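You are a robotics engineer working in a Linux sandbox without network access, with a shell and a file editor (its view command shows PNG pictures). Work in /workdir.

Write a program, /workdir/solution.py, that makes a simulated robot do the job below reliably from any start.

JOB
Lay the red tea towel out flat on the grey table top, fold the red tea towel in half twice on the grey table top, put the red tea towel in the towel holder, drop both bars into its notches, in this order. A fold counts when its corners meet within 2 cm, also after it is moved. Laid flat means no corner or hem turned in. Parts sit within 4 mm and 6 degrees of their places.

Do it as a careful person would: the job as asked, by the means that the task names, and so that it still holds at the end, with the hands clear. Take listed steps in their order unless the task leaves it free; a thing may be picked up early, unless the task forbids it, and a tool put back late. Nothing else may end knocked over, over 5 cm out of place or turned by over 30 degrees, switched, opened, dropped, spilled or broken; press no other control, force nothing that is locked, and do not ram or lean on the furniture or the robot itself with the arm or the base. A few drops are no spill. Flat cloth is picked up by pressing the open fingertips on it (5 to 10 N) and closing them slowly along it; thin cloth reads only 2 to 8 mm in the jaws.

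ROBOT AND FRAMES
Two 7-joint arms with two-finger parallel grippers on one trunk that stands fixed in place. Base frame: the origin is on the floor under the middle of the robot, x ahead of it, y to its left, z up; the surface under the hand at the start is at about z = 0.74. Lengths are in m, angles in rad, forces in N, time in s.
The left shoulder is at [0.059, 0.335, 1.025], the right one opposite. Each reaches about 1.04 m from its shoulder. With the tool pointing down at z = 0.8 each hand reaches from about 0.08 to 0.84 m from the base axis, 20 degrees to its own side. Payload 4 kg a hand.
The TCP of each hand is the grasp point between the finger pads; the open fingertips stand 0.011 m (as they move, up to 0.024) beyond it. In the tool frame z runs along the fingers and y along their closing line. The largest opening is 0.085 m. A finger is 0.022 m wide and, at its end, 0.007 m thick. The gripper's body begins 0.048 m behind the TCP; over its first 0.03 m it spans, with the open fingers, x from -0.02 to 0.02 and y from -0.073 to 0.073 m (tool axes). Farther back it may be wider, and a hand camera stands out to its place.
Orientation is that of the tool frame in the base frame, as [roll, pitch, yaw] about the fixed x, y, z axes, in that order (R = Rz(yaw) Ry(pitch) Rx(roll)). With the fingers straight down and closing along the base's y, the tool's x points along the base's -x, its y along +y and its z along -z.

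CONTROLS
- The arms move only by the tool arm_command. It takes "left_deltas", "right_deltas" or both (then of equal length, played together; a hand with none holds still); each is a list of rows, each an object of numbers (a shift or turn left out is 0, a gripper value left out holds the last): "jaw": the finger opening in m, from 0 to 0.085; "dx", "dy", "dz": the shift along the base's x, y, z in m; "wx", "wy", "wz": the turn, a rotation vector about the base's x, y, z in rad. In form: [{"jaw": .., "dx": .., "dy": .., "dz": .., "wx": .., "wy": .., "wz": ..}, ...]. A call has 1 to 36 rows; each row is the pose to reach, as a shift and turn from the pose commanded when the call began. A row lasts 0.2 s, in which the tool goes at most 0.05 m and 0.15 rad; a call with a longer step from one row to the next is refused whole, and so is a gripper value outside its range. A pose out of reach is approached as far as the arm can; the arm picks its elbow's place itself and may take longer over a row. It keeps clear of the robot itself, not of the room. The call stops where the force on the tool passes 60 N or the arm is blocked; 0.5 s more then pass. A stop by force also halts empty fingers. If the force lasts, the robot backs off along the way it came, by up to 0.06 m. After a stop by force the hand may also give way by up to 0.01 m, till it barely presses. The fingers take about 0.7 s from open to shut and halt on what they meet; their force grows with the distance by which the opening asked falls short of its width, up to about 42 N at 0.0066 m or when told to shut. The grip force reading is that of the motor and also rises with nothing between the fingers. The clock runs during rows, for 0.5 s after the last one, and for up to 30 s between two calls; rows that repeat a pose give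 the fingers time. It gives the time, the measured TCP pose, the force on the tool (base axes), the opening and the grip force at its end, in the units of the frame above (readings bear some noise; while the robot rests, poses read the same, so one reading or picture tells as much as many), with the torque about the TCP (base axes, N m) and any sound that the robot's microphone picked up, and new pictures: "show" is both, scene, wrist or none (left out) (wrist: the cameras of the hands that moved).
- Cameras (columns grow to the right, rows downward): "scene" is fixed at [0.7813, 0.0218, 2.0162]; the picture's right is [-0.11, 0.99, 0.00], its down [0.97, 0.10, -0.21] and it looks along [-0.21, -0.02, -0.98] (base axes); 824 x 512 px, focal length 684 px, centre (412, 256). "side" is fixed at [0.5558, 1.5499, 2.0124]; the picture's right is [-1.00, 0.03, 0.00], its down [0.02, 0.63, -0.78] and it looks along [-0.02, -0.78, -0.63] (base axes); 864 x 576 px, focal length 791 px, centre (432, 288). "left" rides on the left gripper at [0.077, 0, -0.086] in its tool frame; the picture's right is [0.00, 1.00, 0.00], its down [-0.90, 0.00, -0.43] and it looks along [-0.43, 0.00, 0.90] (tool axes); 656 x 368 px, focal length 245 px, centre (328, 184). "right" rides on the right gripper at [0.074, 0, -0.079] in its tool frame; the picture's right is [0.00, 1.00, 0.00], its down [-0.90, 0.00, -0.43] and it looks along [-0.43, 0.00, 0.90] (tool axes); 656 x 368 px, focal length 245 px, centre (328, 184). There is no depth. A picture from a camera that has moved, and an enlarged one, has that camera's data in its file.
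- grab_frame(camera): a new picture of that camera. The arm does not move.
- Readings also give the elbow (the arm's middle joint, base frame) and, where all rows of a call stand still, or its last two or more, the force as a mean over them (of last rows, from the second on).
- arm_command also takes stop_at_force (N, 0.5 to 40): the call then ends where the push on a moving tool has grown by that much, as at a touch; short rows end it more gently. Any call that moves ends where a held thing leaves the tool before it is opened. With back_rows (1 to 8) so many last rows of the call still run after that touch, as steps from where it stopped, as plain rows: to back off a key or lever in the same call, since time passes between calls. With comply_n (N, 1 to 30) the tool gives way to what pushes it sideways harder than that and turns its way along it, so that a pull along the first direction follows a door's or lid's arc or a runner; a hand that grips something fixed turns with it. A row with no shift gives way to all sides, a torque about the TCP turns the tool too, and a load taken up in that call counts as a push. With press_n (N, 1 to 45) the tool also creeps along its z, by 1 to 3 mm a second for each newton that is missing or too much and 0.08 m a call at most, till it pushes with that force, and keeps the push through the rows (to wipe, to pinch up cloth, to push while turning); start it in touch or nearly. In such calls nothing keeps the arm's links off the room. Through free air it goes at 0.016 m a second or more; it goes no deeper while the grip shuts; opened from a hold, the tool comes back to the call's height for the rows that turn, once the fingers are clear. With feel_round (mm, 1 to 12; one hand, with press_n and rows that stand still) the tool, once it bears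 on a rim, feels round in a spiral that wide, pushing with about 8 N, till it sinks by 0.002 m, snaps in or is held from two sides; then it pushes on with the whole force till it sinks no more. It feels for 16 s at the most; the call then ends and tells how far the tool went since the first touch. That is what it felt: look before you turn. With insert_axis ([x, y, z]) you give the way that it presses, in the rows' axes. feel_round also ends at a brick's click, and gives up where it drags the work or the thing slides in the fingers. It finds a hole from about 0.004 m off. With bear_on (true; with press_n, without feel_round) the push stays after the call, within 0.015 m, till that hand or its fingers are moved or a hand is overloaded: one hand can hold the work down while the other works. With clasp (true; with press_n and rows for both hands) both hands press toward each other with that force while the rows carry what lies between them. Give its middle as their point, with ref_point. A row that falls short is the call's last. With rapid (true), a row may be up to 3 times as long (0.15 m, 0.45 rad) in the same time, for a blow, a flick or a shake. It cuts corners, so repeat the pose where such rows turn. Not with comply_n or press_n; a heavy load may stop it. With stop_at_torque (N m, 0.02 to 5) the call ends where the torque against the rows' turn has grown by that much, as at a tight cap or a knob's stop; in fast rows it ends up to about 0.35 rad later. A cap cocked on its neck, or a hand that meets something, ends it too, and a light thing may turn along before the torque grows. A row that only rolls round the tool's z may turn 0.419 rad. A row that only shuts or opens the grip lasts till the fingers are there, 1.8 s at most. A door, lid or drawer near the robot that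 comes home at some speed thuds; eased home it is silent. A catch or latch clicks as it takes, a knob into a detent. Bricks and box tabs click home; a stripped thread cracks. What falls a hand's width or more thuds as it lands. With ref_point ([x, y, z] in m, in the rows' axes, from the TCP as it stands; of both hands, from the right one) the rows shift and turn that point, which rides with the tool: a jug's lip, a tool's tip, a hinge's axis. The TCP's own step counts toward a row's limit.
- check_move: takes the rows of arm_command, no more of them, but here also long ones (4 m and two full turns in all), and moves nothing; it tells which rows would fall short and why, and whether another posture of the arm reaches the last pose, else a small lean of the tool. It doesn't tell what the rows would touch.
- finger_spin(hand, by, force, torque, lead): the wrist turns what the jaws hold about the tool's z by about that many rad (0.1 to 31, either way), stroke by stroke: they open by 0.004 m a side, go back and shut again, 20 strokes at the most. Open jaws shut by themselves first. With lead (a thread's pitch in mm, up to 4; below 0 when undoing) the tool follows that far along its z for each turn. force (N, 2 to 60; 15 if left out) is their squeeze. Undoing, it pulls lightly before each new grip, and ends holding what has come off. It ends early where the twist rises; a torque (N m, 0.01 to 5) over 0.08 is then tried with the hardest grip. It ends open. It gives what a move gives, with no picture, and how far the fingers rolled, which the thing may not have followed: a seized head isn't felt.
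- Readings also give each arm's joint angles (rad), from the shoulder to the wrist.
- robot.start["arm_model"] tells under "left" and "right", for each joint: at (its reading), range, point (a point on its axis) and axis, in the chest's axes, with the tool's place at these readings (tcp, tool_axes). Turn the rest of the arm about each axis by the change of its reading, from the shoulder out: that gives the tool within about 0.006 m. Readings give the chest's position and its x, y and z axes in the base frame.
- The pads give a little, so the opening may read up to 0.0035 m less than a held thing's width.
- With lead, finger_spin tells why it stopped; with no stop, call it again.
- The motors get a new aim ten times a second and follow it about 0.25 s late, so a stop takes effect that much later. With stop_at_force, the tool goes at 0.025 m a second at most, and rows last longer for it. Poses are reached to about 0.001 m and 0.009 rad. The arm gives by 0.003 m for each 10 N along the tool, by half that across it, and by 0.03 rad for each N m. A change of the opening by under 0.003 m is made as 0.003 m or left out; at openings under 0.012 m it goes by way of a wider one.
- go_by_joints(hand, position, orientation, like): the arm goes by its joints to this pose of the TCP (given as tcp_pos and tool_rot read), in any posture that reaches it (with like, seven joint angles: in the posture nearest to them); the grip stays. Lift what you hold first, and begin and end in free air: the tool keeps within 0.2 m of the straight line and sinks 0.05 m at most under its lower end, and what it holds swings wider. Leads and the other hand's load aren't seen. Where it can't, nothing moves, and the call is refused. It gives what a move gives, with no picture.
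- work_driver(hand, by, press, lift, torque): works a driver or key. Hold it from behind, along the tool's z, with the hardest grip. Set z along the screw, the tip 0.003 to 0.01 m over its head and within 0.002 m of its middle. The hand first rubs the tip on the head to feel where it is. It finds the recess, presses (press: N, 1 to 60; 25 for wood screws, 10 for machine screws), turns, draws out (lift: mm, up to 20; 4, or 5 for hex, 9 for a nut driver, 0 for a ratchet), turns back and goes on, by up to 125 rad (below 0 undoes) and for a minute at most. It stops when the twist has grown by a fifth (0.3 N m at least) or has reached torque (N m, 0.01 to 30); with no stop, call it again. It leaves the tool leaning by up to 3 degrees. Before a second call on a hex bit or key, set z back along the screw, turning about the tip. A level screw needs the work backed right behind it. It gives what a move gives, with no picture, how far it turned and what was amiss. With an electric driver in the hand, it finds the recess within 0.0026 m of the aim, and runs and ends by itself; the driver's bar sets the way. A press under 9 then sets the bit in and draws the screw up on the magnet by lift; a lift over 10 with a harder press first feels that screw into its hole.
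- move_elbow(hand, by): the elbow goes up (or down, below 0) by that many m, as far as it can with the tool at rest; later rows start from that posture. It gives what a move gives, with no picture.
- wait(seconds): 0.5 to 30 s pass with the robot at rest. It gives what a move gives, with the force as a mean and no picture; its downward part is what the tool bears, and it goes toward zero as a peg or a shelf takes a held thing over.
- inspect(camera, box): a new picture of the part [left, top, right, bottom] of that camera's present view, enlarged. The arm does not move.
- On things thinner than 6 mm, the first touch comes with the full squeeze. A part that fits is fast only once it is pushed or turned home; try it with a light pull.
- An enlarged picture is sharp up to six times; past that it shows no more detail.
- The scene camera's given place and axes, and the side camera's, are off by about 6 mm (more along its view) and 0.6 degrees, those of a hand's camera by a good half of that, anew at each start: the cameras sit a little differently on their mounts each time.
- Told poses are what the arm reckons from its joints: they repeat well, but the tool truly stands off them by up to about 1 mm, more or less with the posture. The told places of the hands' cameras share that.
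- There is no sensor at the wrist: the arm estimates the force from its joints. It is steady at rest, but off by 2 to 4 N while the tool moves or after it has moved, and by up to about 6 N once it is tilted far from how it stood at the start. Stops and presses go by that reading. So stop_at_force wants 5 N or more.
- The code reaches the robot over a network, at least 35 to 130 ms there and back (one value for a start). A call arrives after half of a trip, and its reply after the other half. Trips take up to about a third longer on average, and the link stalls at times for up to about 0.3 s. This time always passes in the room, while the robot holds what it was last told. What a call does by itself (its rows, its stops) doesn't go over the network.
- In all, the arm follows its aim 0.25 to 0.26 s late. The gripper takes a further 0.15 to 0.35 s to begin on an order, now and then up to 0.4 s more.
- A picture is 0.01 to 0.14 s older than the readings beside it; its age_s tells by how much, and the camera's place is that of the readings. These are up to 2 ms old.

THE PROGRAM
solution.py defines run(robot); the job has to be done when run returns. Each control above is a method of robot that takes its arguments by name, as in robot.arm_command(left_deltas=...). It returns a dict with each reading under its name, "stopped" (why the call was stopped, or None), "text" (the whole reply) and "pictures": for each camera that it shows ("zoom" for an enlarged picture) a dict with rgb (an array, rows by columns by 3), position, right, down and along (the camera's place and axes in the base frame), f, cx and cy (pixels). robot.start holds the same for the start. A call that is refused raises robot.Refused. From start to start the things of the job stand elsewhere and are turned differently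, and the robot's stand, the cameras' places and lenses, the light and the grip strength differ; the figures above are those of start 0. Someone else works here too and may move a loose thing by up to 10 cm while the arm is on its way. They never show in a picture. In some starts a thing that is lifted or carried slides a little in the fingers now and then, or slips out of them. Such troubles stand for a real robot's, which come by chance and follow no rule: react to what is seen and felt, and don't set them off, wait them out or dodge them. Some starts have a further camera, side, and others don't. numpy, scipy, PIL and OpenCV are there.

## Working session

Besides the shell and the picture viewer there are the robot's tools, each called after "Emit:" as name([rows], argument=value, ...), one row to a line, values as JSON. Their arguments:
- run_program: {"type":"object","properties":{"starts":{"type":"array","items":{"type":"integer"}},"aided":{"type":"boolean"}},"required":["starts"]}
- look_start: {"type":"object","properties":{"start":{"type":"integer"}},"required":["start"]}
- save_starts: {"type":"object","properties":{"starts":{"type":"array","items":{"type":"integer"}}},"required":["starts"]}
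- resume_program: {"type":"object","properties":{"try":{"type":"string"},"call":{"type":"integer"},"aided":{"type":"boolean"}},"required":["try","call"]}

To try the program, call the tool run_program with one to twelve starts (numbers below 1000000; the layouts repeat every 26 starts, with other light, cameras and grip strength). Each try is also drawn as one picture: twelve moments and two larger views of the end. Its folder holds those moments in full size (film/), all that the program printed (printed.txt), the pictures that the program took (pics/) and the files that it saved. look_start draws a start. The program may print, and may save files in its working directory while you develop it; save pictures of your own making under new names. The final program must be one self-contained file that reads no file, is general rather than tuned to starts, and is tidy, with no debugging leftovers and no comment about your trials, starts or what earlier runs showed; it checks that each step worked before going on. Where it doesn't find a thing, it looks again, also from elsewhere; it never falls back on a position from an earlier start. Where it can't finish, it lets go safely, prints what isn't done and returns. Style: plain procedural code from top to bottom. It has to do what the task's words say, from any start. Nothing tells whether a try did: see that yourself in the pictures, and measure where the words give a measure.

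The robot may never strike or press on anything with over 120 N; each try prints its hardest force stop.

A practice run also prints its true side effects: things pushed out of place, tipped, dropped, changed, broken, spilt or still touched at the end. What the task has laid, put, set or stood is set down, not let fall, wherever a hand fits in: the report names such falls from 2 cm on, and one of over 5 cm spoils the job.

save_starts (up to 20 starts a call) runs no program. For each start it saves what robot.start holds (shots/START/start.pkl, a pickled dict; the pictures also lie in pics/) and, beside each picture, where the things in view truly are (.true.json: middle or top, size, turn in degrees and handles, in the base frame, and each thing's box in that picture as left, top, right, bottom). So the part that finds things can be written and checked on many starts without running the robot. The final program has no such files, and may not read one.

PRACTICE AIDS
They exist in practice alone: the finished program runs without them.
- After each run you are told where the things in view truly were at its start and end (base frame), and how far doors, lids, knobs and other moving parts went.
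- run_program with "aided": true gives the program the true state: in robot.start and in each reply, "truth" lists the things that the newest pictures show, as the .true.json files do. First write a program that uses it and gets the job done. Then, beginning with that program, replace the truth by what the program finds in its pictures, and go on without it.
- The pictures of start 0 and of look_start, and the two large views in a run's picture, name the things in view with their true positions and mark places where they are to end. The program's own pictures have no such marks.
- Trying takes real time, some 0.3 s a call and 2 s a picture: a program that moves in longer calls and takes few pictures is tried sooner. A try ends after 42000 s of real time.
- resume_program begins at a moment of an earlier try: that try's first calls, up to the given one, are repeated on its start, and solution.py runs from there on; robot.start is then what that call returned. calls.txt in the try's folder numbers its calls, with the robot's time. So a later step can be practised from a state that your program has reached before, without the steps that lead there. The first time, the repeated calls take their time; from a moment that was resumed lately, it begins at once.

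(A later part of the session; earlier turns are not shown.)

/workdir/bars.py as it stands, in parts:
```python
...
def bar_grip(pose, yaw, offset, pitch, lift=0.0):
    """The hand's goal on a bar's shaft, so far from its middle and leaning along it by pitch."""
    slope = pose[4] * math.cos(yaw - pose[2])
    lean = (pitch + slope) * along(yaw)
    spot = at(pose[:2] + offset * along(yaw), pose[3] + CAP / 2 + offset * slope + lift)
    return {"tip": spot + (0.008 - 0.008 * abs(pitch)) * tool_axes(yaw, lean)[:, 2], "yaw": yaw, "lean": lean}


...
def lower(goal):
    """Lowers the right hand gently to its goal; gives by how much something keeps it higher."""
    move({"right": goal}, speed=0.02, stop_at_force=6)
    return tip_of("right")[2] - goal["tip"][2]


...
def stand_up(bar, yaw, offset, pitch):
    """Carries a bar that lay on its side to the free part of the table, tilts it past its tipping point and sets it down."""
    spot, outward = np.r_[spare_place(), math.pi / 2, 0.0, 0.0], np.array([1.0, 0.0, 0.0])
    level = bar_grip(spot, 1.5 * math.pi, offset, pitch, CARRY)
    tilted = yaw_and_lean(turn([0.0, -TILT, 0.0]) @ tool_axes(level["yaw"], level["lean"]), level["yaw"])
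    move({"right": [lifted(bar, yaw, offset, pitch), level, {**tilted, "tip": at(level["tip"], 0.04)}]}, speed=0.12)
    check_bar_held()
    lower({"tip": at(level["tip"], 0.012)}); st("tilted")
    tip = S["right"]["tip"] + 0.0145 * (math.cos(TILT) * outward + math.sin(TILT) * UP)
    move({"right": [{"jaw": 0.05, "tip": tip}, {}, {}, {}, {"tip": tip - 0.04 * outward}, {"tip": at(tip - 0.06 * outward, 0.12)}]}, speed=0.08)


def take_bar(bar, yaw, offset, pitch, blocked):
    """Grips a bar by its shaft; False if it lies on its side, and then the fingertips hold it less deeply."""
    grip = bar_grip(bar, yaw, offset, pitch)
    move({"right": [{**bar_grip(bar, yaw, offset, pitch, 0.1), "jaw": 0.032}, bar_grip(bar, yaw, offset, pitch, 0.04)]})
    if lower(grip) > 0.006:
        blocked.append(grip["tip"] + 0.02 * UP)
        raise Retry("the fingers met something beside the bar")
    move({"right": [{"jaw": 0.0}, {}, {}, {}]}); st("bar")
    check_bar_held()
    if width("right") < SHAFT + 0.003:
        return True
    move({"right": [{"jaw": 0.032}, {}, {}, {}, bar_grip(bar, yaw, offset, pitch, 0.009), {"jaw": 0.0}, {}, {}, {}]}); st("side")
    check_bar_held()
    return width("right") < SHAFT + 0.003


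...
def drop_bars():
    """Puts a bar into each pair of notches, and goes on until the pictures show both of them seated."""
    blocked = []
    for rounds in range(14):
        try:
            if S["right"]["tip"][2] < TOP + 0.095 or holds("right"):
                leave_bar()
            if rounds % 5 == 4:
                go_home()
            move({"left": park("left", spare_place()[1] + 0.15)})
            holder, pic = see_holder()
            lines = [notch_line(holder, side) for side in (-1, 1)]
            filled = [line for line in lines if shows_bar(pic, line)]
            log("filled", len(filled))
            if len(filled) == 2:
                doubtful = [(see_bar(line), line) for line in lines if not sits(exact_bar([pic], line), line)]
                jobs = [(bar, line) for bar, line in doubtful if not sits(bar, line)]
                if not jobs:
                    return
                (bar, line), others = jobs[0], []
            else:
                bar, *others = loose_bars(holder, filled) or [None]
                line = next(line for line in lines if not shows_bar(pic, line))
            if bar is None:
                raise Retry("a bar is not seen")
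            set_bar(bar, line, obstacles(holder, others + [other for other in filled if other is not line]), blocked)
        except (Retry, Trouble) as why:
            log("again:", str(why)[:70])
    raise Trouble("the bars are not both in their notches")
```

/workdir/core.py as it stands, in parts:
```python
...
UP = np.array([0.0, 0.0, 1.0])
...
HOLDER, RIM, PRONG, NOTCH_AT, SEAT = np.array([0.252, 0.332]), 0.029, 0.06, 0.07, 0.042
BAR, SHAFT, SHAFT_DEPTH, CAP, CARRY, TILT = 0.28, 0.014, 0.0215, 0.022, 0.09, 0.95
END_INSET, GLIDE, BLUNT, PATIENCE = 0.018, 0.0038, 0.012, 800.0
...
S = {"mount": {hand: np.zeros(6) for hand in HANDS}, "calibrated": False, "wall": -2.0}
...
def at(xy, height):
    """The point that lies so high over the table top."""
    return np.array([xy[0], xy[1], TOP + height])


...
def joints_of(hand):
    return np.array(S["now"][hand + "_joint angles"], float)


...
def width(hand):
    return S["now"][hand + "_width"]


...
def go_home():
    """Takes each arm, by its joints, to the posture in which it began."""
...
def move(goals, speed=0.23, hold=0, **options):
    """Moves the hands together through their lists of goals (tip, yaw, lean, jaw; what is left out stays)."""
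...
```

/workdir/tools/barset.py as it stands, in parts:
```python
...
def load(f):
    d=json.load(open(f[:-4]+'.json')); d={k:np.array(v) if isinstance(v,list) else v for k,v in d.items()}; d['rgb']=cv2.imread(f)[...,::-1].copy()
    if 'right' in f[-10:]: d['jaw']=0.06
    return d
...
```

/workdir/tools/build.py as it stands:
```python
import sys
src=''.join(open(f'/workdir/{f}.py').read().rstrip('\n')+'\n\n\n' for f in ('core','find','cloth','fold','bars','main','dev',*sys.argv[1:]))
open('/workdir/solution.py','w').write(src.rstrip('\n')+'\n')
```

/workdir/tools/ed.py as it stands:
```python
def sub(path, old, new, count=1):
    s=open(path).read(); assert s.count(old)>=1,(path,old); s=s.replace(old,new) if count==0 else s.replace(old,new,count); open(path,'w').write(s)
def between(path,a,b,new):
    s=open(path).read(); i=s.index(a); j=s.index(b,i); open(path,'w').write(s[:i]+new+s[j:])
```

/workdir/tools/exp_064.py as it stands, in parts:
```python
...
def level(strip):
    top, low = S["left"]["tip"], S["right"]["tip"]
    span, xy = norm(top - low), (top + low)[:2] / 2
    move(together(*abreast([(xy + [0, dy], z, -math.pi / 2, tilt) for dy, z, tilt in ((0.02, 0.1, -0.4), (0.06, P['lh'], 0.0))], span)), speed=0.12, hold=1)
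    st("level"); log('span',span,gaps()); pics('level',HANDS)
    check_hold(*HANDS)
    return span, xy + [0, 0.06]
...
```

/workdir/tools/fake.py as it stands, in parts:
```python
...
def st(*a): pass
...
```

```bash
cd /workdir; grep -n -A12 "^ROLL w 0.022" runs/081_start56/log.txt | cut -c1-230; grep -B3 -A3 "fell short" runs/081_start7/log.txt | head -14 | cut -c1-420; tail -5 runs/081_start17/log.txt | cut -c1-250
```

```text
39:ROLL w 0.022 (0.85, 0.01, 1) pitch 0.0 z 0.0169 [-1.9, -0.3, -1.0]
40-  down [([0.681, -0.318, 0.757], 139)]
41-  open [([0.678, -0.319, 0.756], 145)]
42-  end []
43-bar [0.664, -0.32, 1.571, 0.0, 0.0] 2 [0.6646, -0.3175, 1.5733, -0.0098, -0.0121] (0.95, 0.97) []
44-TROUBLE time cap
45-[end] t=222.1 real=906 l:[0.39, 0.247, 0.99] y180 w=0.0851 F=[0.9, -0.6, 0.1] r:[0.68, -0.316, 0.774] y90 w=0.0148 F=[-2.1, -1.7, -2.8]
46-       [[0.449, -0.113, 0.741], [0.4, -0.232, 0.741], [0.358, -0.269, 0.744], [0.546, -0.437, 0.741]] 0.24 0.807 
47-gaps [0.129, 0.252, 0.338, 0.056, 0.181, 0.252]
   elbow right -0.562 -1.173 -1.171 3.2 None
   watch right joint 7 -0.9298 wall 0.2857
   off right 0.1104  ['right hand out of reach, approached as far as the arm can: row 7 (row 7: joint 7 at its end (1 is at the shoulder); short by 0.005 m and 0.105 rad)']
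again a hand fell short of its goal
   watch right joint 7 -0.008 wall 0.281
   watch right joint 7 0.0053 wall 0.2812
   watch right joint 7 0.0046 wall 0.2748
--
   elbow right -1.55 -1.1554 -1.159 2.7 None
   watch right joint 7 -0.929 wall 0.2857
   off right 0.1094  ['right hand out of reach, approached as far as the arm can: row 7 (row 7: joint 7 at its end (1 is at the shoulder); short by 0.005 m and 0.105 rad)']
again a hand fell short of its goal
   watch right joint 7 -0.0071 wall 0.2808
   watch right joint 7 0.004 wall 0.2818
   elbow right 0.646 1.1047 1.087 2.5 None
TROUBLE time cap
[end] t=50.1 real=181 l:[0.389, 0.364, 0.99] y180 w=0.0853 F=[0.9, 0.2, -0.7] r:[0.623, -0.177, 0.873] y180 w=0.06 F=[0.7, -1.0, -0.7]
       [[0.461, -0.068, 0.741], [0.341, -0.132, 0.742], [0.412, -0.191, 0.795], [0.617, -0.111, 0.742]] 0.2 0.827 
gaps [0.136, 0.226, 0.162, 0.106, 0.143, 0.277]
```

```bash
cd /workdir; grep -v "^bar\|^   watch\|^  " runs/081_start7/log.txt | tail -8 | cut -c1-200; python3 - <<'E'
import pickle,numpy as np
T=pickle.load(open('/workdir/runs/081_start7/joints.pkl','rb'))
for rows,o,n in T[-22:-8]:
    r=rows.get('right_deltas'); print(n['time_s'],len(r),np.round(n['right_tcp_pos'],3),np.round(n['right_tool_rot'],2),np.round(n['right_joint angles'],2),np.round([r[-1][k] for k in ('wx','wy','wz')],2),o)
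E
```

```text
ROLL w 0.0148 (1.2, 0.01, 0) pitch 0.0 z 0.026 [0.0, 3.0, 2.8]
ROLL w 0.0144 (1.2, 0.01, 0) pitch 0.0 z 0.0267 [-0.6, 2.0, 2.2]
again a hand fell short of its goal
again a hand fell short of its goal
again a hand fell short of its goal
TROUBLE time cap
[end] t=216.9 real=622 l:[0.391, 0.462, 0.99] y180 w=0.0852 F=[0.5, 0.0, -0.6] r:[0.662, -0.084, 0.857] y180 w=0.032 F=[-1.3, 1.8, -0.5]
gaps [0.118, 0.206, 0.195, 0.102, 0.133, 0.275]
133.2 6 [ 0.658 -0.083  0.775] [ 1.95 -0.    1.56] [ 1.35  1.47  1.    1.98 -0.28 -0.59  0.44] [ 0.  0. -0.] {'stop_at_force': 6}
135.4 4 [ 0.658 -0.083  0.778] [ 1.94 -0.    1.56] [ 1.35  1.47  1.01  1.98 -0.29 -0.59  0.44] [ 0.  0. -0.] {}
138.3 12 [ 0.598 -0.083  0.87 ] [ 1.94 -0.    1.56] [ 1.5   1.23  1.09  2.2  -0.2  -0.57  0.5 ] [ 0.  0. -0.] {}
142.2 16 [ 0.623 -0.082  0.896] [-3.14 -0.    0.  ] [ 0.64  0.88  0.52  1.05 -0.41  1.3  -0.17] [ 0.93  0.93 -1.36] {'show': 'wrist'}
148.3 20 [ 0.7   -0.083  0.777] [ 3.14 -0.    1.56] [ 0.42  1.17  0.18  0.73 -0.18  1.25  1.27] [-0.01 -0.    1.56] {}
151.5 11 [ 0.656 -0.083  0.783] [1.94 0.   1.57] [ 1.19  1.28  0.73  1.99 -0.54 -0.75  0.93] [-0.01 -1.2   0.  ] {}
152.9 7 [ 0.658 -0.083  0.776] [1.94 0.   1.57] [ 1.18  1.3   0.72  1.98 -0.55 -0.74  0.92] [-0.  0. -0.] {'stop_at_force': 6}
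154.3 4 [ 0.658 -0.083  0.778] [1.94 0.   1.57] [ 1.18  1.29  0.72  1.98 -0.54 -0.74  0.92] [ 0.  0. -0.] {}
157.2 12 [ 0.597 -0.083  0.869] [1.94 0.   1.57] [ 1.34  1.04  0.8   2.2  -0.52 -0.7   0.99] [-0.  0. -0.] {}
164.1 16 [ 0.623 -0.082  0.897] [-3.14  0.   -0.  ] [ 0.18  0.92 -0.56  1.02 -2.69 -1.32  2.47] [ 0.93  0.93 -1.37] {'show': 'wrist'}
169.5 20 [ 0.661 -0.083  0.881] [-3.14 -0.    0.81] [ 0.04  1.33 -1.58  0.83 -1.75 -1.74  3.06] [ 0.01 -0.    1.55] {}
176.1 29 [ 0.662 -0.083  0.767] [-3.14 -0.    0.81] [ 0.    1.49 -1.52  0.94 -1.67 -1.58  3.  ] [-0. -0.  0.] {'stop_at_force': 6}
178.6 7 [ 0.661 -0.083  0.865] [-3.14 -0.    0.81] [ 0.03  1.35 -1.56  0.85 -1.76 -1.7   3.05] [-0. -0.  0.] {}
180.6 7 [ 0.624 -0.083  0.897] [-3.14 -0.   -0.  ] [-0.02  1.27 -1.55  1.01 -1.84 -1.71  2.13] [-0.01  0.   -0.81] {'show': 'wrist'}
```

```bash
cd /workdir; python3 - <<'E'
exec(open('tools/ed.py').read())
sub('core.py','0.022, 0.09, 0.95','0.022, 0.09, 0.85')
sub('bars.py','''{**tilted, "tip": at(level["tip"], 0.04)}]}, speed=0.12)''','''{**tilted, "tip": at(level["tip"], 0.034)}]}, speed=0.12)''')
sub('bars.py','''    lower({"tip": at(level["tip"], 0.012)}); st("tilted")
    tip = S["right"]["tip"] + 0.0145 * (math.cos(TILT) * outward + math.sin(TILT) * UP)
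    move({"right": [{"jaw": 0.05, "tip": tip}, {}, {}, {}, {"tip": tip - 0.04 * outward}, {"tip": at(tip - 0.06 * outward, 0.12)}]}, speed=0.08)
''','''    lower({"tip": at(level["tip"], 0.01)}); st("tilted")
    tip, held = S["right"]["tip"], width("right")
    move({"right": [{"jaw": held + 0.004}, {}, {}, {}]})
    move({"right": [{"tip": tip - 0.012 * outward + 0.006 * UP, "jaw": held + 0.014}, {"tip": tip - 0.04 * outward + 0.02 * UP},
                    {"tip": at(tip - 0.06 * outward, 0.12)}]}, speed=0.06)
    go_home()
''')
sub('bars.py','bar_grip(bar, yaw, offset, pitch, 0.009)','bar_grip(bar, yaw, offset, pitch, 0.01)')
sub('bars.py','''            if rounds % 5 == 4:
''','''            if rounds % 5 == 4 or joints_of("right")[5] < 0.0:
''')
E
python3 tools/build.py devbars; python3 tools/names.py solution.py; tail -n +2 devbars.py | head -3; timeout 500 python3 tools/fake.py bars 2>&1 | tail -5
```

```text
unused: ['V', 'jaws', 'on_plane', 'restore', 'saved_view', 'set_table', 'sidelook', 'zoom']
SLIPS={5:[],13:[],9:[],11:[],7:[(0,0.45)],14:[(0,0.6)],0:[(0,0.75)],1:[(0,0.9)],4:[(1,0.4)],6:[(1,0.65)],17:[(1,0.85)],18:[(0,1.0),(2,0.55)]}
_move=move; CNT=[0]
def move(goals,speed=0.23,hold=0,**o):
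                                                             ~~~~~~~^^^^^^^^^^^^^^^^^^^^^^^^^^^^^^^^^^^^^^^^^^^^^^^^^^^^^^^^^^^^^^^
  File "<string>", line 197, in set_bar
  File "<string>", line 173, in stand_up
  File "<string>", line 320, in go_home
AttributeError: 'Fake' object has no attribute 'start'. Did you mean: 'stat'?
```

```bash
cd /workdir; grep -n "class Fake" -A12 tools/fake.py | cut -c1-220; grep -n "S.update\|S\['robot'\]" tools/fake.py | cut -c1-200
```

```text
16:class Fake:
17-    class Refused(Exception): pass
18-    def __init__(s,start):
19-        s.q={h:np.array(start[h+'_joint angles'],float) for h in HANDS}; s.t=0; s.stat={}; s.jaw=dict.fromkeys(HANDS,0.085); s.grip=0.004
20-    def rep(s):
21-        d={'stopped':None,'text':'','time_s':s.t,'chest position':[0,0,1.025],'pictures':{h:{'position':np.zeros(3),'right':UP,'down':UP,'along':UP,'rgb':0} for h in HANDS}}
22-        for h in HANDS:
23-            p,ax,_=arm_at(h,s.q[h]); d.update({h+'_tcp_pos':p[-1],h+'_tool_rot':Rotation.from_matrix(ax).as_euler('xyz'),h+'_width':max(s.grip,s.jaw[h]),h+'_joint angles':s.q[h].tolist()})
24-        return d
25-    def grab_frame(s,camera): return s.rep()
26-    def tally(s):
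27-        x=s.stat; x['gap']=min(x.get('gap',9),clearance(s.q)); x['wall']=min(x.get('wall',9),wall_gap('right',[s.q['right']]))
28-        for h in HANDS:
47:    if not keep: S['robot'].stat={}
50:    x=S['robot'].stat; room=x.get('room',(9,''))
51:    print(f" {name}:"+(f"g{x['gap']*1000:.0f}" if x.get('gap',9)<0.06 else '')+(f"w{x['wall']*1000:.0f}" if x.get('wall',9)<0.05 else '')+(f"[{room[1]} {room[0]:.2f}]" if room[0]<0.1 else '')+(f"e{
56:    S['robot']=Fake(start); note(S['robot'].rep())
89:          t0=S['robot'].t; stage('sm'+h[0],lambda:smooth(h,ls,m)); print(f'({S["robot"].t-t0:.0f})',end='')
118:      move({'left':park('left',T['middle'])}); S['robot'].grip=SHAFT; see_holder=lambda:(look({'right':over('right',S['holder'][:2],math.pi,.44,.22)}),(S['holder'],0))[1]
121:            S['robot'].grip=g; move({"left": park("left", spare_place()[1] + 0.1)})
```

```bash
cd /workdir; sed -i "19s/s.q={/s.start=start; s.q={/" tools/fake.py; timeout 500 python3 tools/fake.py bars 2>&1 | tail -12 | cut -c1-260
```

```text
(0.578, -0.374) sv: bar: bar:e2d50 bar:e2d49 bar:w28e1 bar:[('   winding', 'left', np.float64(0.0018563728694305226), np.float64(3.1415926535897922)), ('   winding', 'right', np.float64(0.1973645543607776), np.float64(4.712388907078738))]
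(0.678, 0.026) sv: bar:w45 bar:e2d62 bar:e2d62 bar:w28e1 bar:[('   winding', 'left', np.float64(0.11302590662333767), np.float64(3.1415926535897922)), ('   winding', 'left', np.float64(0.11302590662333767), np.float64(3.1415926535882894))]
(0.778, 0.026) sv: bar:e1 bar:w42e2d70 bar:w42e2d52 bar:w28e1 bar:[('   winding', 'left', np.float64(0.23475494062695335), np.float64(3.141592653589793)), ('   winding', 'left', np.float64(0.23475494062695335), np.float64(3.1415926535888676))]
(0.578, -0.174) sv: bar: bar:w42e2d57 bar:w42e2d61 bar:w28e1 bar:[('   winding', 'left', np.float64(0.03188522475608302), np.float64(3.141592653589794)), ('   winding', 'right', np.float64(0.19124190539849417), np.float64(4.667056019683152))]
(0.728, -0.324) sv: bar: bar:g30e3d54 bar:e3d57 bar:w42e1 bar:[('   winding', 'left', np.float64(-0.03775669123929548), np.float64(3.1415926535897927)), ('   winding', 'right', np.float64(0.2255148679482244), np.float64(4.712386505322044))]
(0.728, -0.024) sv: bar: bar:e3d44 bar:e2d44 bar:w28e1 bar:[('   winding', 'left', np.float64(0.3185601337859132), np.float64(3.141592653589793)), ('   winding', 'right', np.float64(0.4815500312455505), np.float64(4.71238932233758))]
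(0.628, -0.024) sv:e2 bar: bar:w45e2d78 bar:g46w45e3d79 bar:w28e1 bar:[('   winding', 'left', np.float64(0.25875931917335304), np.float64(3.1415926535897936)), ('   winding', 'left', np.float64(0.25875931917335304), np.float64(3.1415926535896577))]
(0.678, -0.074) sv:[r7 0.09]e1d5 bar: bar:e2d97 bar:e2d60 bar:w28e1 bar:[('   winding', 'left', np.float64(0.08254966912346795), np.float64(3.141592653589793)), ('   winding', 'left', np.float64(0.08254966912346795), np.float64(3.141592653587077))]
(0.578, -0.274) sv: bar: bar:e2d62 bar:g31e2d61 bar:w28e1 bar:[('   winding', 'left', np.float64(-0.002747590305158809), np.float64(3.141592653589794)), ('   winding', 'right', np.float64(0.048854178590823416), np.float64(4.712388989927375))]
(0.778, -0.224) sv: bar: bar:g41e2d55 bar:e4d54 bar:w36e1 bar:[('   winding', 'left', np.float64(-0.05833037164931243), np.float64(3.1415926535897936)), ('   winding', 'right', np.float64(0.28879787640721677), np.float64(4.712388079121917))]
(0.628, -0.224) sv: bar: bar:g42w45e2d62 bar:g28w45[r2 -1.76]FLIP!!a hand fell short of its goal bar:w28[r2 -2.77]e3 bar:[r2 -2.78]e3[('   winding', 'left', np.float64(0.0030516959929496323), np.float64(3.1415926535897936)), ('   winding', 'right', np.float64(
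(0.778, -0.124) sv: bar: bar:e2d44 bar:e2d76 bar:w29e1 bar:[('   winding', 'left', np.float64(0.29269947377619987), np.float64(3.1415926535897922)), ('   winding', 'left', np.float64(0.29269947377619987), np.float64(3.1415926535899787))]
```

Emit:
run_program(starts=[7,14,0,1,4,6,17,18,13], aided=true)

```text
start 7: the program ran to its end; ended at 233 s after 115 calls; force stops 0; side effects: none; picture: runs/082_start7/film.png
truly, at the start (base frame, m): red tea towel middle [0.447, -0.008, 0.765], its own corners [[0.405, 0.076, 0.741], [0.352, -0.029, 0.741], [0.446, -0.041, 0.786], [0.6, 0.091, 0.743]], 21% lying open; grey table top top [0.578, -0.174, 0.74], turned -90.0 degrees; towel holder top [0.518, -0.474, 0.748], turned -90.0 degrees; dark wooden bar middle [0.271, -0.492, 0.751], turned -179.0 degrees; dark wooden bar middle [0.327, -0.404, 0.751], turned -176.0 degrees; towel holder middle [0.518, -0.474, 0.77], turned -90.0 degrees
truly, at the end (base frame, m): red tea towel middle [0.447, -0.008, 0.765], its own corners [[0.405, 0.076, 0.741], [0.352, -0.029, 0.741], [0.446, -0.041, 0.786], [0.6, 0.091, 0.743]], 21% lying open; grey table top top [0.578, -0.174, 0.74], turned -90.0 degrees; towel holder top [0.518, -0.474, 0.748], turned -90.0 degrees; dark wooden bar middle [0.269, -0.571, 0.749], turned 0.0 degrees; dark wooden bar middle [0.327, -0.404, 0.751], turned -176.0 degrees; tap handle middle [0.428, 0.574, 0.892], turned -90.0 degrees; ribbed cover nut middle [0.468, 0.574, 0.852], turned -90.0 degrees; scrap dish middle [0.343, 0.434, 0.751], turned -90.0 degrees; towel holder middle [0.518, -0.474, 0.77], turned -90.0 degrees; scaled cartridge middle [0.416, 0.719, 0.774], turned -90.0 degrees; leaflet middle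 [0.746, 0.574, 0.873], turned -90.0 degrees

start 14: the program ran to its end; ended at 233 s after 118 calls; force stops 0; side effects: none; picture: runs/082_start14/film.png
truly, at the start (base frame, m): red tea towel middle [0.596, 0.083, 0.766], its own corners [[0.569, 0.173, 0.743], [0.493, 0.073, 0.748], [0.56, 0.077, 0.801], [0.763, 0.145, 0.742]], 18% lying open; grey table top top [0.728, -0.024, 0.74], turned -90.0 degrees; towel holder top [0.668, -0.324, 0.748], turned -90.0 degrees; dark wooden bar middle [0.418, -0.329, 0.751], turned 176.0 degrees; dark wooden bar middle [0.501, -0.328, 0.751], turned -176.0 degrees; towel holder middle [0.668, -0.324, 0.77], turned -90.0 degrees
truly, at the end (base frame, m): red tea towel middle [0.596, 0.083, 0.766], its own corners [[0.569, 0.173, 0.743], [0.493, 0.073, 0.748], [0.56, 0.077, 0.801], [0.763, 0.145, 0.742]], 18% lying open; grey table top top [0.728, -0.024, 0.74], turned -90.0 degrees; towel holder top [0.668, -0.324, 0.748], turned -90.0 degrees; dark wooden bar middle [0.577, -0.372, 0.797], turned 135.0 degrees; dark wooden bar middle [0.501, -0.328, 0.751], turned -176.0 degrees; towel holder middle [0.668, -0.324, 0.77], turned -90.0 degrees; scrap dish middle [0.493, 0.584, 0.751], turned -90.0 degrees; tap handle middle [0.579, 0.724, 0.892], turned -90.0 degrees; ribbed cover nut middle [0.618, 0.724, 0.852], turned -90.0 degrees

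start 0: the program ran to its end; ended at 196 s after 101 calls; force stops 0; side effects: none; picture: runs/082_start0/film.png
truly, at the start (base frame, m): red tea towel middle [0.424, 0.136, 0.764], its own corners [[0.403, 0.217, 0.745], [0.323, 0.13, 0.741], [0.355, 0.019, 0.758], [0.584, 0.217, 0.746]], 20% lying open; grey table top top [0.578, 0.026, 0.74], turned -90.0 degrees; towel holder top [0.518, -0.274, 0.748], turned -90.0 degrees; dark wooden bar middle [0.284, -0.263, 0.751], turned -5.0 degrees; dark wooden bar middle [0.341, -0.274, 0.751], turned -180.0 degrees; towel holder middle [0.518, -0.274, 0.77], turned -90.0 degrees
truly, at the end (base frame, m): red tea towel middle [0.424, 0.136, 0.764], its own corners [[0.403, 0.217, 0.745], [0.323, 0.13, 0.741], [0.355, 0.019, 0.758], [0.584, 0.217, 0.746]], 20% lying open; grey table top top [0.578, 0.026, 0.74], turned -90.0 degrees; towel holder top [0.551, -0.284, 0.748], turned -86.0 degrees; dark wooden bar middle [0.556, -0.354, 0.793], turned -86.0 degrees; dark wooden bar middle [0.547, -0.214, 0.793], turned 94.0 degrees; tap handle middle [0.428, 0.774, 0.892], turned -90.0 degrees; ribbed cover nut middle [0.468, 0.774, 0.852], turned -90.0 degrees; scrap dish middle [0.343, 0.634, 0.751], turned -90.0 degrees; towel holder middle [0.551, -0.284, 0.77], turned -86.0 degrees; scaled cartridge middle [0.416, 0.919, 0.774], turned -90.0 degrees
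The towel lies folded in the holder, and both bars sit in their notches.

start 1: the program ran to its end; ended at 235 s after 120 calls; force stops 0; side effects: none; picture: runs/082_start1/film.png
truly, at the start (base frame, m): red tea towel middle [0.559, -0.349, 0.765], its own corners [[0.542, -0.246, 0.746], [0.435, -0.323, 0.741], [0.511, -0.495, 0.741], [0.708, -0.268, 0.741]], 22% lying open; grey table top top [0.678, -0.424, 0.74], turned -90.0 degrees; towel holder top [0.618, -0.724, 0.748], turned -90.0 degrees; dark wooden bar middle [0.386, -0.74, 0.751], turned -4.0 degrees; dark wooden bar middle [0.456, -0.742, 0.751], turned -179.0 degrees; scrap dish middle [0.443, 0.184, 0.751], turned -90.0 degrees; tap handle middle [0.528, 0.324, 0.892], turned -90.0 degrees; ribbed cover nut middle [0.568, 0.324, 0.852], turned -90.0 degrees
truly, at the end (base frame, m): red tea towel middle [0.559, -0.349, 0.765], its own corners [[0.542, -0.246, 0.746], [0.435, -0.323, 0.741], [0.511, -0.495, 0.741], [0.708, -0.268, 0.741]], 22% lying open; grey table top top [0.678, -0.424, 0.74], turned -90.0 degrees; towel holder top [0.62, -0.723, 0.748], turned -90.0 degrees; dark wooden bar middle [0.607, -0.759, 0.803], turned -90.0 degrees; dark wooden bar middle [0.619, -0.793, 0.793], turned -90.0 degrees; scrap dish middle [0.443, 0.184, 0.751], turned -90.0 degrees; tap handle middle [0.528, 0.324, 0.892], turned -90.0 degrees; ribbed cover nut middle [0.568, 0.324, 0.852], turned -90.0 degrees; towel holder middle [0.62, -0.723, 0.77], turned -90.0 degrees

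start 4: the program ran to its end; ended at 148 s after 88 calls; force stops 0; side effects: none; picture: runs/082_start4/film.png
truly, at the start (base frame, m): red tea towel middle [0.515, -0.192, 0.768], its own corners [[0.454, -0.115, 0.741], [0.408, -0.239, 0.741], [0.56, -0.327, 0.751], [0.623, -0.097, 0.741]], 20% lying open; grey table top top [0.578, -0.374, 0.74], turned -90.0 degrees; towel holder top [0.518, -0.674, 0.748], turned -90.0 degrees; dark wooden bar middle [0.274, -0.641, 0.751], turned -178.0 degrees; dark wooden bar middle [0.334, -0.633, 0.751], turned 176.0 degrees; towel holder middle [0.518, -0.674, 0.77], turned -90.0 degrees; scrap dish middle [0.343, 0.234, 0.751], turned -90.0 degrees; tap handle middle [0.429, 0.374, 0.892], turned -90.0 degrees
truly, at the end (base frame, m): red tea towel middle [0.515, -0.192, 0.768], its own corners [[0.454, -0.115, 0.741], [0.408, -0.239, 0.741], [0.56, -0.327, 0.751], [0.623, -0.097, 0.741]], 20% lying open; grey table top top [0.578, -0.374, 0.74], turned -90.0 degrees; towel holder top [0.518, -0.674, 0.748], turned -90.0 degrees; dark wooden bar middle [0.519, -0.745, 0.793], turned -90.0 degrees; dark wooden bar middle [0.518, -0.605, 0.793], turned -90.0 degrees; tap handle middle [0.429, 0.374, 0.892], turned -90.0 degrees; ribbed cover nut middle [0.468, 0.374, 0.852], turned -90.0 degrees; scrap dish middle [0.343, 0.234, 0.751], turned -90.0 degrees; towel holder middle [0.518, -0.674, 0.77], turned -90.0 degrees; scaled cartridge middle [0.417, 0.519, 0.774], turned -90.0 degrees
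The towel lies folded in the holder, and both bars sit in their notches.

start 6: the program ran to its end; ended at 206 s after 94 calls; force stops 0; side effects: none; picture: runs/082_start6/film.png
truly, at the start (base frame, m): red tea towel middle [0.636, 0.251, 0.766], its own corners [[0.661, 0.335, 0.741], [0.558, 0.281, 0.747], [0.553, 0.113, 0.741], [0.783, 0.217, 0.741]], 21% lying open; grey table top top [0.778, 0.026, 0.74], turned -90.0 degrees; towel holder top [0.718, -0.274, 0.748], turned -90.0 degrees; dark wooden bar middle [0.495, -0.264, 0.751], turned -179.0 degrees; dark wooden bar middle [0.554, -0.252, 0.751], turned -178.0 degrees; towel holder middle [0.718, -0.274, 0.77], turned -90.0 degrees
truly, at the end (base frame, m): red tea towel middle [0.636, 0.251, 0.766], its own corners [[0.661, 0.335, 0.741], [0.558, 0.281, 0.747], [0.553, 0.113, 0.741], [0.783, 0.217, 0.741]], 21% lying open; grey table top top [0.778, 0.026, 0.74], turned -90.0 degrees; towel holder top [0.718, -0.274, 0.748], turned -90.0 degrees; dark wooden bar middle [0.717, -0.344, 0.793], turned -90.0 degrees; dark wooden bar middle [0.717, -0.203, 0.793], turned -90.0 degrees; scrap dish middle [0.543, 0.634, 0.751], turned -90.0 degrees; tap handle middle [0.629, 0.774, 0.892], turned -90.0 degrees; ribbed cover nut middle [0.668, 0.774, 0.852], turned -90.0 degrees; towel holder middle [0.718, -0.274, 0.77], turned -90.0 degrees
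The towel lies folded in the holder, and both bars sit in their notches.

start 17: the program ran to its end; ended at 100 s after 52 calls; force stops 0; side effects: none; picture: runs/082_start17/film.png
truly, at the start (base frame, m): red tea towel middle [0.435, -0.152, 0.767], its own corners [[0.461, -0.068, 0.741], [0.341, -0.132, 0.742], [0.411, -0.191, 0.796], [0.617, -0.113, 0.742]], 20% lying open; grey table top top [0.578, -0.274, 0.74], turned -90.0 degrees; towel holder top [0.518, -0.574, 0.748], turned -90.0 degrees; dark wooden bar middle [0.266, -0.495, 0.751], turned -179.0 degrees; dark wooden bar middle [0.32, -0.611, 0.751], turned 176.0 degrees; towel holder middle [0.518, -0.574, 0.77], turned -90.0 degrees
truly, at the end (base frame, m): red tea towel middle [0.435, -0.152, 0.767], its own corners [[0.461, -0.068, 0.741], [0.341, -0.132, 0.742], [0.411, -0.191, 0.796], [0.617, -0.113, 0.742]], 20% lying open; grey table top top [0.578, -0.274, 0.74], turned -90.0 degrees; towel holder top [0.518, -0.574, 0.748], turned -90.0 degrees; dark wooden bar middle [0.516, -0.644, 0.793], turned -90.0 degrees; dark wooden bar middle [0.517, -0.504, 0.793], turned 90.0 degrees; tap handle middle [0.428, 0.474, 0.892], turned -90.0 degrees; ribbed cover nut middle [0.468, 0.474, 0.852], turned -90.0 degrees; scrap dish middle [0.343, 0.334, 0.751], turned -90.0 degrees; towel holder middle [0.518, -0.574, 0.77], turned -90.0 degrees; scaled cartridge middle [0.416, 0.619, 0.774], turned -90.0 degrees; leaflet middle [0.747, 0.474, 0.873], turned -90.0 degrees
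The towel lies folded in the holder, and both bars sit in their notches.

start 18: the program ran to its end; ended at 80 s after 47 calls; force stops 0; side effects: none; picture: runs/082_start18/film.png
truly, at the start (base frame, m): red tea towel middle [0.668, 0.224, 0.764], its own corners [[0.637, 0.311, 0.741], [0.563, 0.198, 0.741], [0.614, 0.089, 0.749], [0.753, 0.318, 0.746]], 20% lying open; grey table top top [0.778, 0.026, 0.74], turned -90.0 degrees; towel holder top [0.718, -0.274, 0.748], turned -90.0 degrees; dark wooden bar middle [0.472, -0.304, 0.751], turned 178.0 degrees; dark wooden bar middle [0.541, -0.281, 0.751], turned -172.0 degrees
truly, at the end (base frame, m): red tea towel middle [0.668, 0.224, 0.764], its own corners [[0.637, 0.311, 0.741], [0.563, 0.198, 0.741], [0.614, 0.089, 0.749], [0.753, 0.318, 0.746]], 20% lying open; grey table top top [0.778, 0.026, 0.74], turned -90.0 degrees; towel holder top [0.718, -0.274, 0.748], turned -90.0 degrees; dark wooden bar middle [0.718, -0.344, 0.793], turned 90.0 degrees; dark wooden bar middle [0.717, -0.204, 0.793], turned -90.0 degrees; scrap dish middle [0.543, 0.634, 0.751], turned -90.0 degrees; tap handle middle [0.628, 0.774, 0.892], turned -90.0 degrees; ribbed cover nut middle [0.668, 0.774, 0.852], turned -90.0 degrees; towel holder middle [0.718, -0.274, 0.77], turned -90.0 degrees
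The towel lies folded in the holder, and both bars sit in their notches.

start 13: the program ran to its end; ended at 80 s after 44 calls; force stops 0; side effects: none; picture: runs/082_start13/film.png
truly, at the start (base frame, m): red tea towel middle [0.476, 0.128, 0.765], its own corners [[0.43, 0.209, 0.746], [0.386, 0.098, 0.741], [0.46, 0.003, 0.782], [0.596, 0.232, 0.741]], 19% lying open; grey table top top [0.628, -0.024, 0.74], turned -90.0 degrees; towel holder top [0.568, -0.324, 0.748], turned -90.0 degrees; dark wooden bar middle [0.334, -0.237, 0.751], turned 6.0 degrees; dark wooden bar middle [0.403, -0.319, 0.751], turned -180.0 degrees; towel holder middle [0.568, -0.324, 0.77], turned -90.0 degrees
truly, at the end (base frame, m): red tea towel middle [0.476, 0.128, 0.765], its own corners [[0.43, 0.209, 0.746], [0.386, 0.098, 0.741], [0.46, 0.003, 0.782], [0.596, 0.232, 0.741]], 19% lying open; grey table top top [0.628, -0.024, 0.74], turned -90.0 degrees; towel holder top [0.568, -0.324, 0.748], turned -90.0 degrees; dark wooden bar middle [0.569, -0.393, 0.793], turned 90.0 degrees; dark wooden bar middle [0.568, -0.253, 0.793], turned -90.0 degrees; tap handle middle [0.478, 0.724, 0.892], turned -90.0 degrees; ribbed cover nut middle [0.518, 0.724, 0.852], turned -90.0 degrees; scrap dish middle [0.393, 0.584, 0.751], turned -90.0 degrees; towel holder middle [0.568, -0.324, 0.77], turned -90.0 degrees; scaled cartridge middle [0.466, 0.869, 0.774], turned -90.0 degrees
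The towel lies folded in the holder, and both bars sit in their notches.
```

```bash
cd /workdir; mkdir -p keep082; cp -r runs/082_* keep082/; for d in runs/082_start*; do echo "== $d"; grep "^FORCED\|^again\|TROUBLE\|^BARS\|^\[side\|^\[tilted\|^\[bar\]\|^filled\|^shift\|^seated" $d/log.txt | sed 's/np.float64//g; s/real=.* r:/ /; s/F=.*//; s/^\[bar\] \(t=[0-9]*\).*w=/B \1 /; s/^\[side\] \(t=[0-9]*\).*w=/SIDE /; s/^\[tilted.*/TILT/; s/shift \(.*\) high/s\1/; s/seated? \(.*\]\).*/seat\1/' | cut -c1-60 | tr '\n' '|'; echo; done
```

```text
== runs/082_start0
filled 0|B t=30 0.0145 |FORCED 0.75|again: forced|filled 0|seat[-0.0782, 0.0104, 0.2315, -0.0075, 0.0]|B t=55 0.0248 |SIDE 0.0149 |s0.0 0.0105|s0.003 0.0019|filled 0|seat[-0.0462, 0.0159, -0.0217, 0.0078, -0.0]|B t=95 0.0149 |s0.0 0.0173|s0.003 0.0175|s-0.003 0.017|s0.006 0.0175|s-0.006 0.0167|s0.01 0.0176|s-0.01 0.0162|s0.0 0.0173|filled 1|B t=134 0.0145 |s0.0 -0.0003|filled 2|seat[0.0112, 0.0013, 0.0149, 0.0128, -0.0]|seat[0.0073, -0.0008, 0.0225, 0.0057, -0.0]|seat[0.0012, 0.0004, -0.002, -0.0007, -0.0]|seat[0.0132, -0.0004, 0.0037, 0.0068, -0.0689]|B t=185 0.0145 |s0.0 0.0|filled 2|seat[0.0005, -0.0002, -0.0038, -0.0014, -0.0]|seat[0.0012, 0.0003, -0.0006, -0.0008, -0.0]|BARS|
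== runs/082_start1
filled 0|B t=34 0.0145 |FORCED 0.9|again: forced|filled 0|seat[-0.0397, 0.0077, 0.1303, -0.0037, -0.0]|B t=85 0.0 |again: the bar is not in the hand|filled 0|seat[-0.0388, 0.0097, 0.1153, -0.006, -0.0]|seat[-0.0393, 0.0095, 0.1249, -0.0051, -0.0]|seat[-0.0393, 0.0088, 0.1266, -0.0065, -0.0]|seat[-0.0382, 0.0094, 0.1275, -0.0041, -0.0]|seat[-0.0394, 0.0092, 0.1333, -0.0047, -0.0]|B t=157 0.0145 |s0.0 0.0008|filled 1|seat[-0.0019, 0.0002, -0.0017, 0.0011, 0.0]|again: a bar is not seen|TROUBLE time cap|
== runs/082_start13
filled 0|B t=33 0.0144 |again: stopped in row 4 (right hand): the held thing left th|filled 1|B t=66 0.0144 |s0.0 0.0004|filled 2|seat[0.002, 0.0006, 0.0004, -0.0009, -0.0]|seat[0.0002, 0.0006, 0.0011, -0.0004, -0.0]|BARS|
== runs/082_start14
filled 0|B t=27 0.0144 |FORCED 0.6|again: forced|filled 0|seat[-0.1068, 0.0129, 0.5824, -0.0036, -0.0]|again: an arm would meet the wall|filled 0|seat[-0.107, 0.013, 0.5824, -0.0033, -0.0]|again: an arm would meet the wall|filled 0|seat[-0.106, 0.0141, 0.5847, -0.0047, -0.0]|again: an arm would meet the wall|filled 0|seat[-0.1071, 0.0129, 0.5834, -0.0022, -0.0]|again: an arm would meet the wall|filled 0|seat[-0.1076, 0.0133, 0.5826, -0.0036, -0.0]|again: an arm would meet the wall|filled 0|seat[-0.1058, 0.0134, 0.5877, -0.0009, -0.0]|again: an arm would meet the wall|filled 0|seat[-0.1058, 0.0145, 0.579, -0.0087, -0.0]|again: an arm would meet the wall|filled 0|seat[-0.1074, 0.0129, 0.5838, -0.0034, -0.0]|again: an arm would meet the wall|filled 0|seat[-0.1072, 0.0133, 0.5824, -0.003, -0.0]|again: an arm would meet the wall|filled 0|TROUBLE time cap|
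== runs/082_start17
filled 0|B t=33 0.0145 |s0.0 0.0002|filled 1|B t=57 0.0145 |FORCED 0.85|again: forced|filled 1|B t=84 0.0148 |s0.0 0.0098|s0.003 0.0097|s-0.003 0.0012|filled 2|seat[-0.0013, 0.0007, 0.0003, 0.0007, 0.0]|seat[-0.0005, -0.0002, -0.002, 0.0007, -0.0]|BARS|
== runs/082_start18
filled 0|B t=31 0.0143 |FORCED 1.0|again: forced|filled 1|B t=67 0.0143 |s0.0 0.0004|filled 2|seat[0.0006, 0.0001, 0.0009, -0.0001, -0.0]|seat[-0.0007, -0.0003, 0.0002, -0.0001, -0.0]|BARS|
== runs/082_start4
filled 0|B t=34 0.0148 |s0.0 0.0008|filled 1|B t=72 0.0143 |FORCED 0.4|again: forced|filled 1|B t=130 0.0148 |s0.0 0.0083|s0.003 0.0081|s-0.003 0.0004|filled 2|seat[0.0018, -0.0001, 0.0034, -0.0002, -0.0]|seat[0.001, -0.0003, -0.0006, -0.0, -0.0]|BARS|
== runs/082_start6
filled 0|B t=27 0.0143 |s0.0 0.0003|filled 1|B t=51 0.0148 |FORCED 0.65|again: forced|filled 1|seat[-0.0601, 0.0047, -0.8662, -0.0216, -0.0]|seat[-0.0601, 0.0048, -0.8618, -0.0224, -0.0]|seat[-0.0604, 0.0049, -0.8638, -0.0222, -0.0]|seat[-0.0602, 0.0045, -0.863, -0.0211, -0.0]|seat[-0.0601, 0.0049, -0.8597, -0.0216, 0.0]|seat[-0.0607, 0.0047, -0.8643, -0.0219, -0.0]|seat[-0.06, 0.0045, -0.8599, -0.0211, -0.0]|B t=107 0.0221 |SIDE 0.0221 |TILT|filled 1|B t=168 0.0143 |s0.0 -0.0002|filled 2|seat[-0.0004, 0.0003, -0.0052, 0.0007, -0.0]|seat[-0.0004, 0.0003, 0.001, 0.0006, -0.0]|BARS|
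== runs/082_start7
filled 0|B t=31 0.0144 |FORCED 0.45|again: forced|filled 0|again: an arm would meet the wall|filled 0|again: an arm would meet the wall|filled 0|again: an arm would meet the wall|filled 0|again: an arm would meet the wall|filled 0|again: an arm would meet the wall|filled 0|again: an arm would meet the wall|filled 0|again: an arm would meet the wall|filled 0|again: an arm would meet the wall|filled 0|again: an arm would meet the wall|filled 0|TROUBLE time cap|
```

```bash
cd /workdir; for s in 7 14; do echo == $s; grep -A14 "^again: forced" runs/082_start$s/log.txt | cut -c1-250 | sed 's/np.float64//g'; done; echo == 1; grep -A40 "^again: forced" runs/082_start1/log.txt | grep -v "^holder\|^   \|^seated" | cut -c1-230 | head -24; tail -22 runs/082_start1/log.txt | grep -v "^holder\|^   " | cut -c1-230
```

```text
== 7
again: forced
holder [0.52, -0.475, 0.0, 0.0, 0.0] [0.5189, -0.4743, 0.0026, -0.0042, 0.0] (1.0, 1.0) [([0.518, -0.474, 0.77], -90.0, 0)]
filled 0
bars at [0.349, -0.474] [[0.328, -0.403, -1.501, 0.0, 0.0], [0.284, -0.547, -1.047, 0.055, 0.0]]
bar [0.328, -0.407, -1.501, 0.0, 0.0] 1 [0.3272, -0.4039, -1.4995, -0.0011, -0.0] (1.0, 1.0) [([0.269, -0.571, 0.749], 0.0, 93), ([0.327, -0.404, 0.751], -176.0, 0)]
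   elbow right -0.019 -0.2333 -0.206 1.9 None
   watch right joint 4 0.1526 wall 0.0298
   elbow right -0.552 -0.1135 -0.136 2.4 None
   watch right joint 4 0.4382 wall 0.0004
again: an arm would meet the wall
   elbow right -0.138 0.0819 0.093 1.4 None
   watch right joint 4 0.4479 wall 0.0298
holder [0.52, -0.475, 0.0, 0.0, 0.0] [0.519, -0.4745, 0.0028, -0.0043, 0.0] (1.0, 1.0) [([0.518, -0.474, 0.77], -90.0, 0)]
filled 0
bars at [0.349, -0.474] [[0.328, -0.403, -1.501, 0.0, 0.0], [0.284, -0.547, -1.047, 0.055, 0.0]]
== 14
again: forced
holder [0.668, -0.324, 0.0, 0.0, 0.0] [0.6674, -0.3245, -0.004, -0.0039, 0.0] (0.93, 1.0) [([0.668, -0.324, 0.77], -90.0, 0)]
filled 0
bars at [0.497, -0.324] [[0.5, -0.328, -1.501, 0.0, 0.0], [0.56, -0.384, 0.628, 0.042, 0.0]]
bar [0.5, -0.328, -1.501, 0.0, 0.0] 1 [0.5001, -0.329, -1.507, -0.0008, 0.0] (0.82, 0.57) [([0.577, -0.372, 0.797], 135.0, 39), ([0.501, -0.328, 0.751], -176.0, 0)]
seated? [-0.1068, 0.0129, 0.5824, -0.0036, -0.0] (0.57, 0.68)
   watch right joint 6 0.788 wall -0.0163
again: an arm would meet the wall
holder [0.668, -0.324, 0.0, 0.0, 0.0] [0.6674, -0.3246, -0.0035, -0.0039, 0.0] (0.68, 1.0) [([0.668, -0.324, 0.77], -90.0, 0)]
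filled 0
bars at [0.497, -0.325] [[0.5, -0.328, -1.501, 0.0, 0.0], [0.56, -0.384, 0.628, 0.042, 0.0]]
bar [0.5, -0.328, -1.501, 0.0, 0.0] 1 [0.5001, -0.3289, -1.5074, -0.001, 0.0] (1.0, 0.82) [([0.577, -0.372, 0.797], 135.0, 39), ([0.501, -0.328, 0.751], -176.0, 0)]
seated? [-0.107, 0.013, 0.5824, -0.0033, -0.0] (0.82, 0.68)
   watch right joint 6 0.7865 wall -0.0163
again: an arm would meet the wall
== 1
again: forced
filled 0
bars at [0.447, -0.724] [[0.456, -0.742, 1.571, 0.02, 0.0]]
bar [0.456, -0.738, 1.571, 0.02, 0.0] 1 [0.4546, -0.7415, 1.5966, 0.0012, -0.0] (1.0, 0.82) [([0.587, -0.785, 0.788], -72.0, 55), ([0.456, -0.742, 0.751], -179.0, 0)]
bars at [0.617, -0.724] [[0.464, -0.746, -1.536, 0.02, 0.0], [0.616, -0.57, 0.0, 0.0, 0.0]]
bars at [0.678, -0.379] [[0.488, -0.601, -1.536, 0.055, 0.0]]
bar [0.508, -0.722, 1.571, 0.042, 0.0] 2 False (1.0, 0.82) [([0.587, -0.785, 0.788], -72.0, 55), ([0.456, -0.742, 0.751], -179.0, 0)]
bar [0.504, -0.75, -1.536, 0.0, 0.0] 2 False (1.0, 0.82) [([0.587, -0.785, 0.788], -72.0, 55), ([0.456, -0.742, 0.751], -179.0, 0)]
bars at None [[0.448, -0.754, -1.536, 0.0, 0.0], [0.588, -0.798, 0.105, 0.055, 0.0]]
bar [0.576, -0.782, 0.14, 0.055, 0.0] 2 [0.5926, -0.7807, 0.0769, 0.0442, -0.197] (0.73, 0.6) [([0.587, -0.785, 0.788], -72.0, 55), ([0.456, -0.742, 0.751], -179.0, 0)]
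plan 3.2185 3.1385 0.0 -0.3
[bar] t=85.8 real=230 l:[0.39, 0.101, 0.99] y180 w=0.0851 F=[-0.4, -0.7, 0.8] r:[0.596, -0.782, 0.8] y184 w=0.0 F=[2.2, 1.5, 9.5]
again: the bar is not in the hand
filled 0
bars at [0.447, -0.724] [[0.456, -0.742, 1.571, 0.02, 0.0]]
bar [0.456, -0.738, 1.571, 0.02, 0.0] 1 [0.4546, -0.7418, 1.5958, 0.0014, -0.0] (0.75, 0.66) [([0.587, -0.784, 0.787], -76.0, 44), ([0.456, -0.742, 0.751], -179.0, 0)]
bars at [0.617, -0.724] [[0.464, -0.746, -1.536, 0.02, 0.0], [0.616, -0.57, 0.0, 0.0, 0.0]]
bars at [0.678, -0.379] [[0.488, -0.605, -1.536, 0.055, 0.0]]
bar [0.508, -0.722, 1.571, 0.042, 0.0] 2 False (0.75, 0.66) [([0.587, -0.784, 0.787], -76.0, 44), ([0.456, -0.742, 0.751], -179.0, 0)]
bar [0.504, -0.75, -1.536, 0.0, 0.0] 2 False (0.66, 0.26) [([0.587, -0.784, 0.787], -76.0, 44), ([0.456, -0.742, 0.751], -179.0, 0)]
bars at None [[0.452, -0.706, -1.536, 0.02, 0.0], [0.584, -0.798, 0.105, 0.055, 0.0]]
bar [0.576, -0.782, 0.14, 0.055, 0.0] 2 False (0.68, 0.59) [([0.587, -0.784, 0.787], -76.0, 44), ([0.456, -0.742, 0.751], -179.0, 0)]
bar [0.572, -0.782, 0.14, 0.055, 0.0] 2 False (0.68, 0.59) [([0.587, -0.784, 0.787], -76.0, 44), ([0.456, -0.742, 0.751], -179.0, 0)]
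bar [0.584, -0.778, 0.14, 0.055, 0.0] 2 False (0.77, 0.57) [([0.587, -0.784, 0.787], -76.0, 44), ([0.456, -0.742, 0.751], -179.0, 0)]
shift 0.0 high 0.0008
filled 1
bars at [0.449, -0.724] [[0.508, -0.754, 1.571, 0.02, 0.0]]
bar [0.508, -0.742, 1.571, 0.02, 0.0] 2 False (0.66, 0.95) [([0.619, -0.767, 0.888], -150.0, 89), ([0.619, -0.794, 0.793], -90.0, 0)]
bar [0.508, -0.742, 1.571, 0.02, 0.0] 2 False (0.66, 0.95) [([0.619, -0.768, 0.888], -152.0, 90), ([0.619, -0.794, 0.793], -90.0, 0)]
bar [0.508, -0.742, 1.571, 0.02, 0.0] 2 False (0.66, 0.95) [([0.621, -0.767, 0.888], -151.0, 90), ([0.619, -0.794, 0.793], -90.0, 0)]
bars at [0.619, -0.724] [[0.616, -0.57, 0.0, 0.0, 0.0], [0.616, -0.794, 0.035, 0.055, 0.0]]
bars at [0.678, -0.379] []
bars at None [[0.612, -0.818, 0.035, 0.042, 0.0]]
seated? [-0.0019, 0.0002, -0.0017, 0.0011, 0.0] (0.95, 0.93)
bar [0.616, -0.79, 0.0, 0.055, 0.0] 1 [0.6175, -0.7935, 0.0014, 0.0431, 0.0] (0.95, 0.93) [([0.607, -0.759, 0.803], -90.0, 91), ([0.619, -0.793, 0.793], -90.0, 0)]
bars at [0.819, -0.724] []
again: a bar is not seen
TROUBLE time cap
[end] t=235.4 real=652 l:[0.39, 0.101, 0.991] y180 w=0.0851 F=[-2.4, -1.6, 0.1] r:[0.596, -0.693, 1.065] y0 w=0.0851 F=[-0.4, 0.7, -0.1]
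gaps [0.132, 0.301, 0.168, 0.188, 0.251, 0.278]
```

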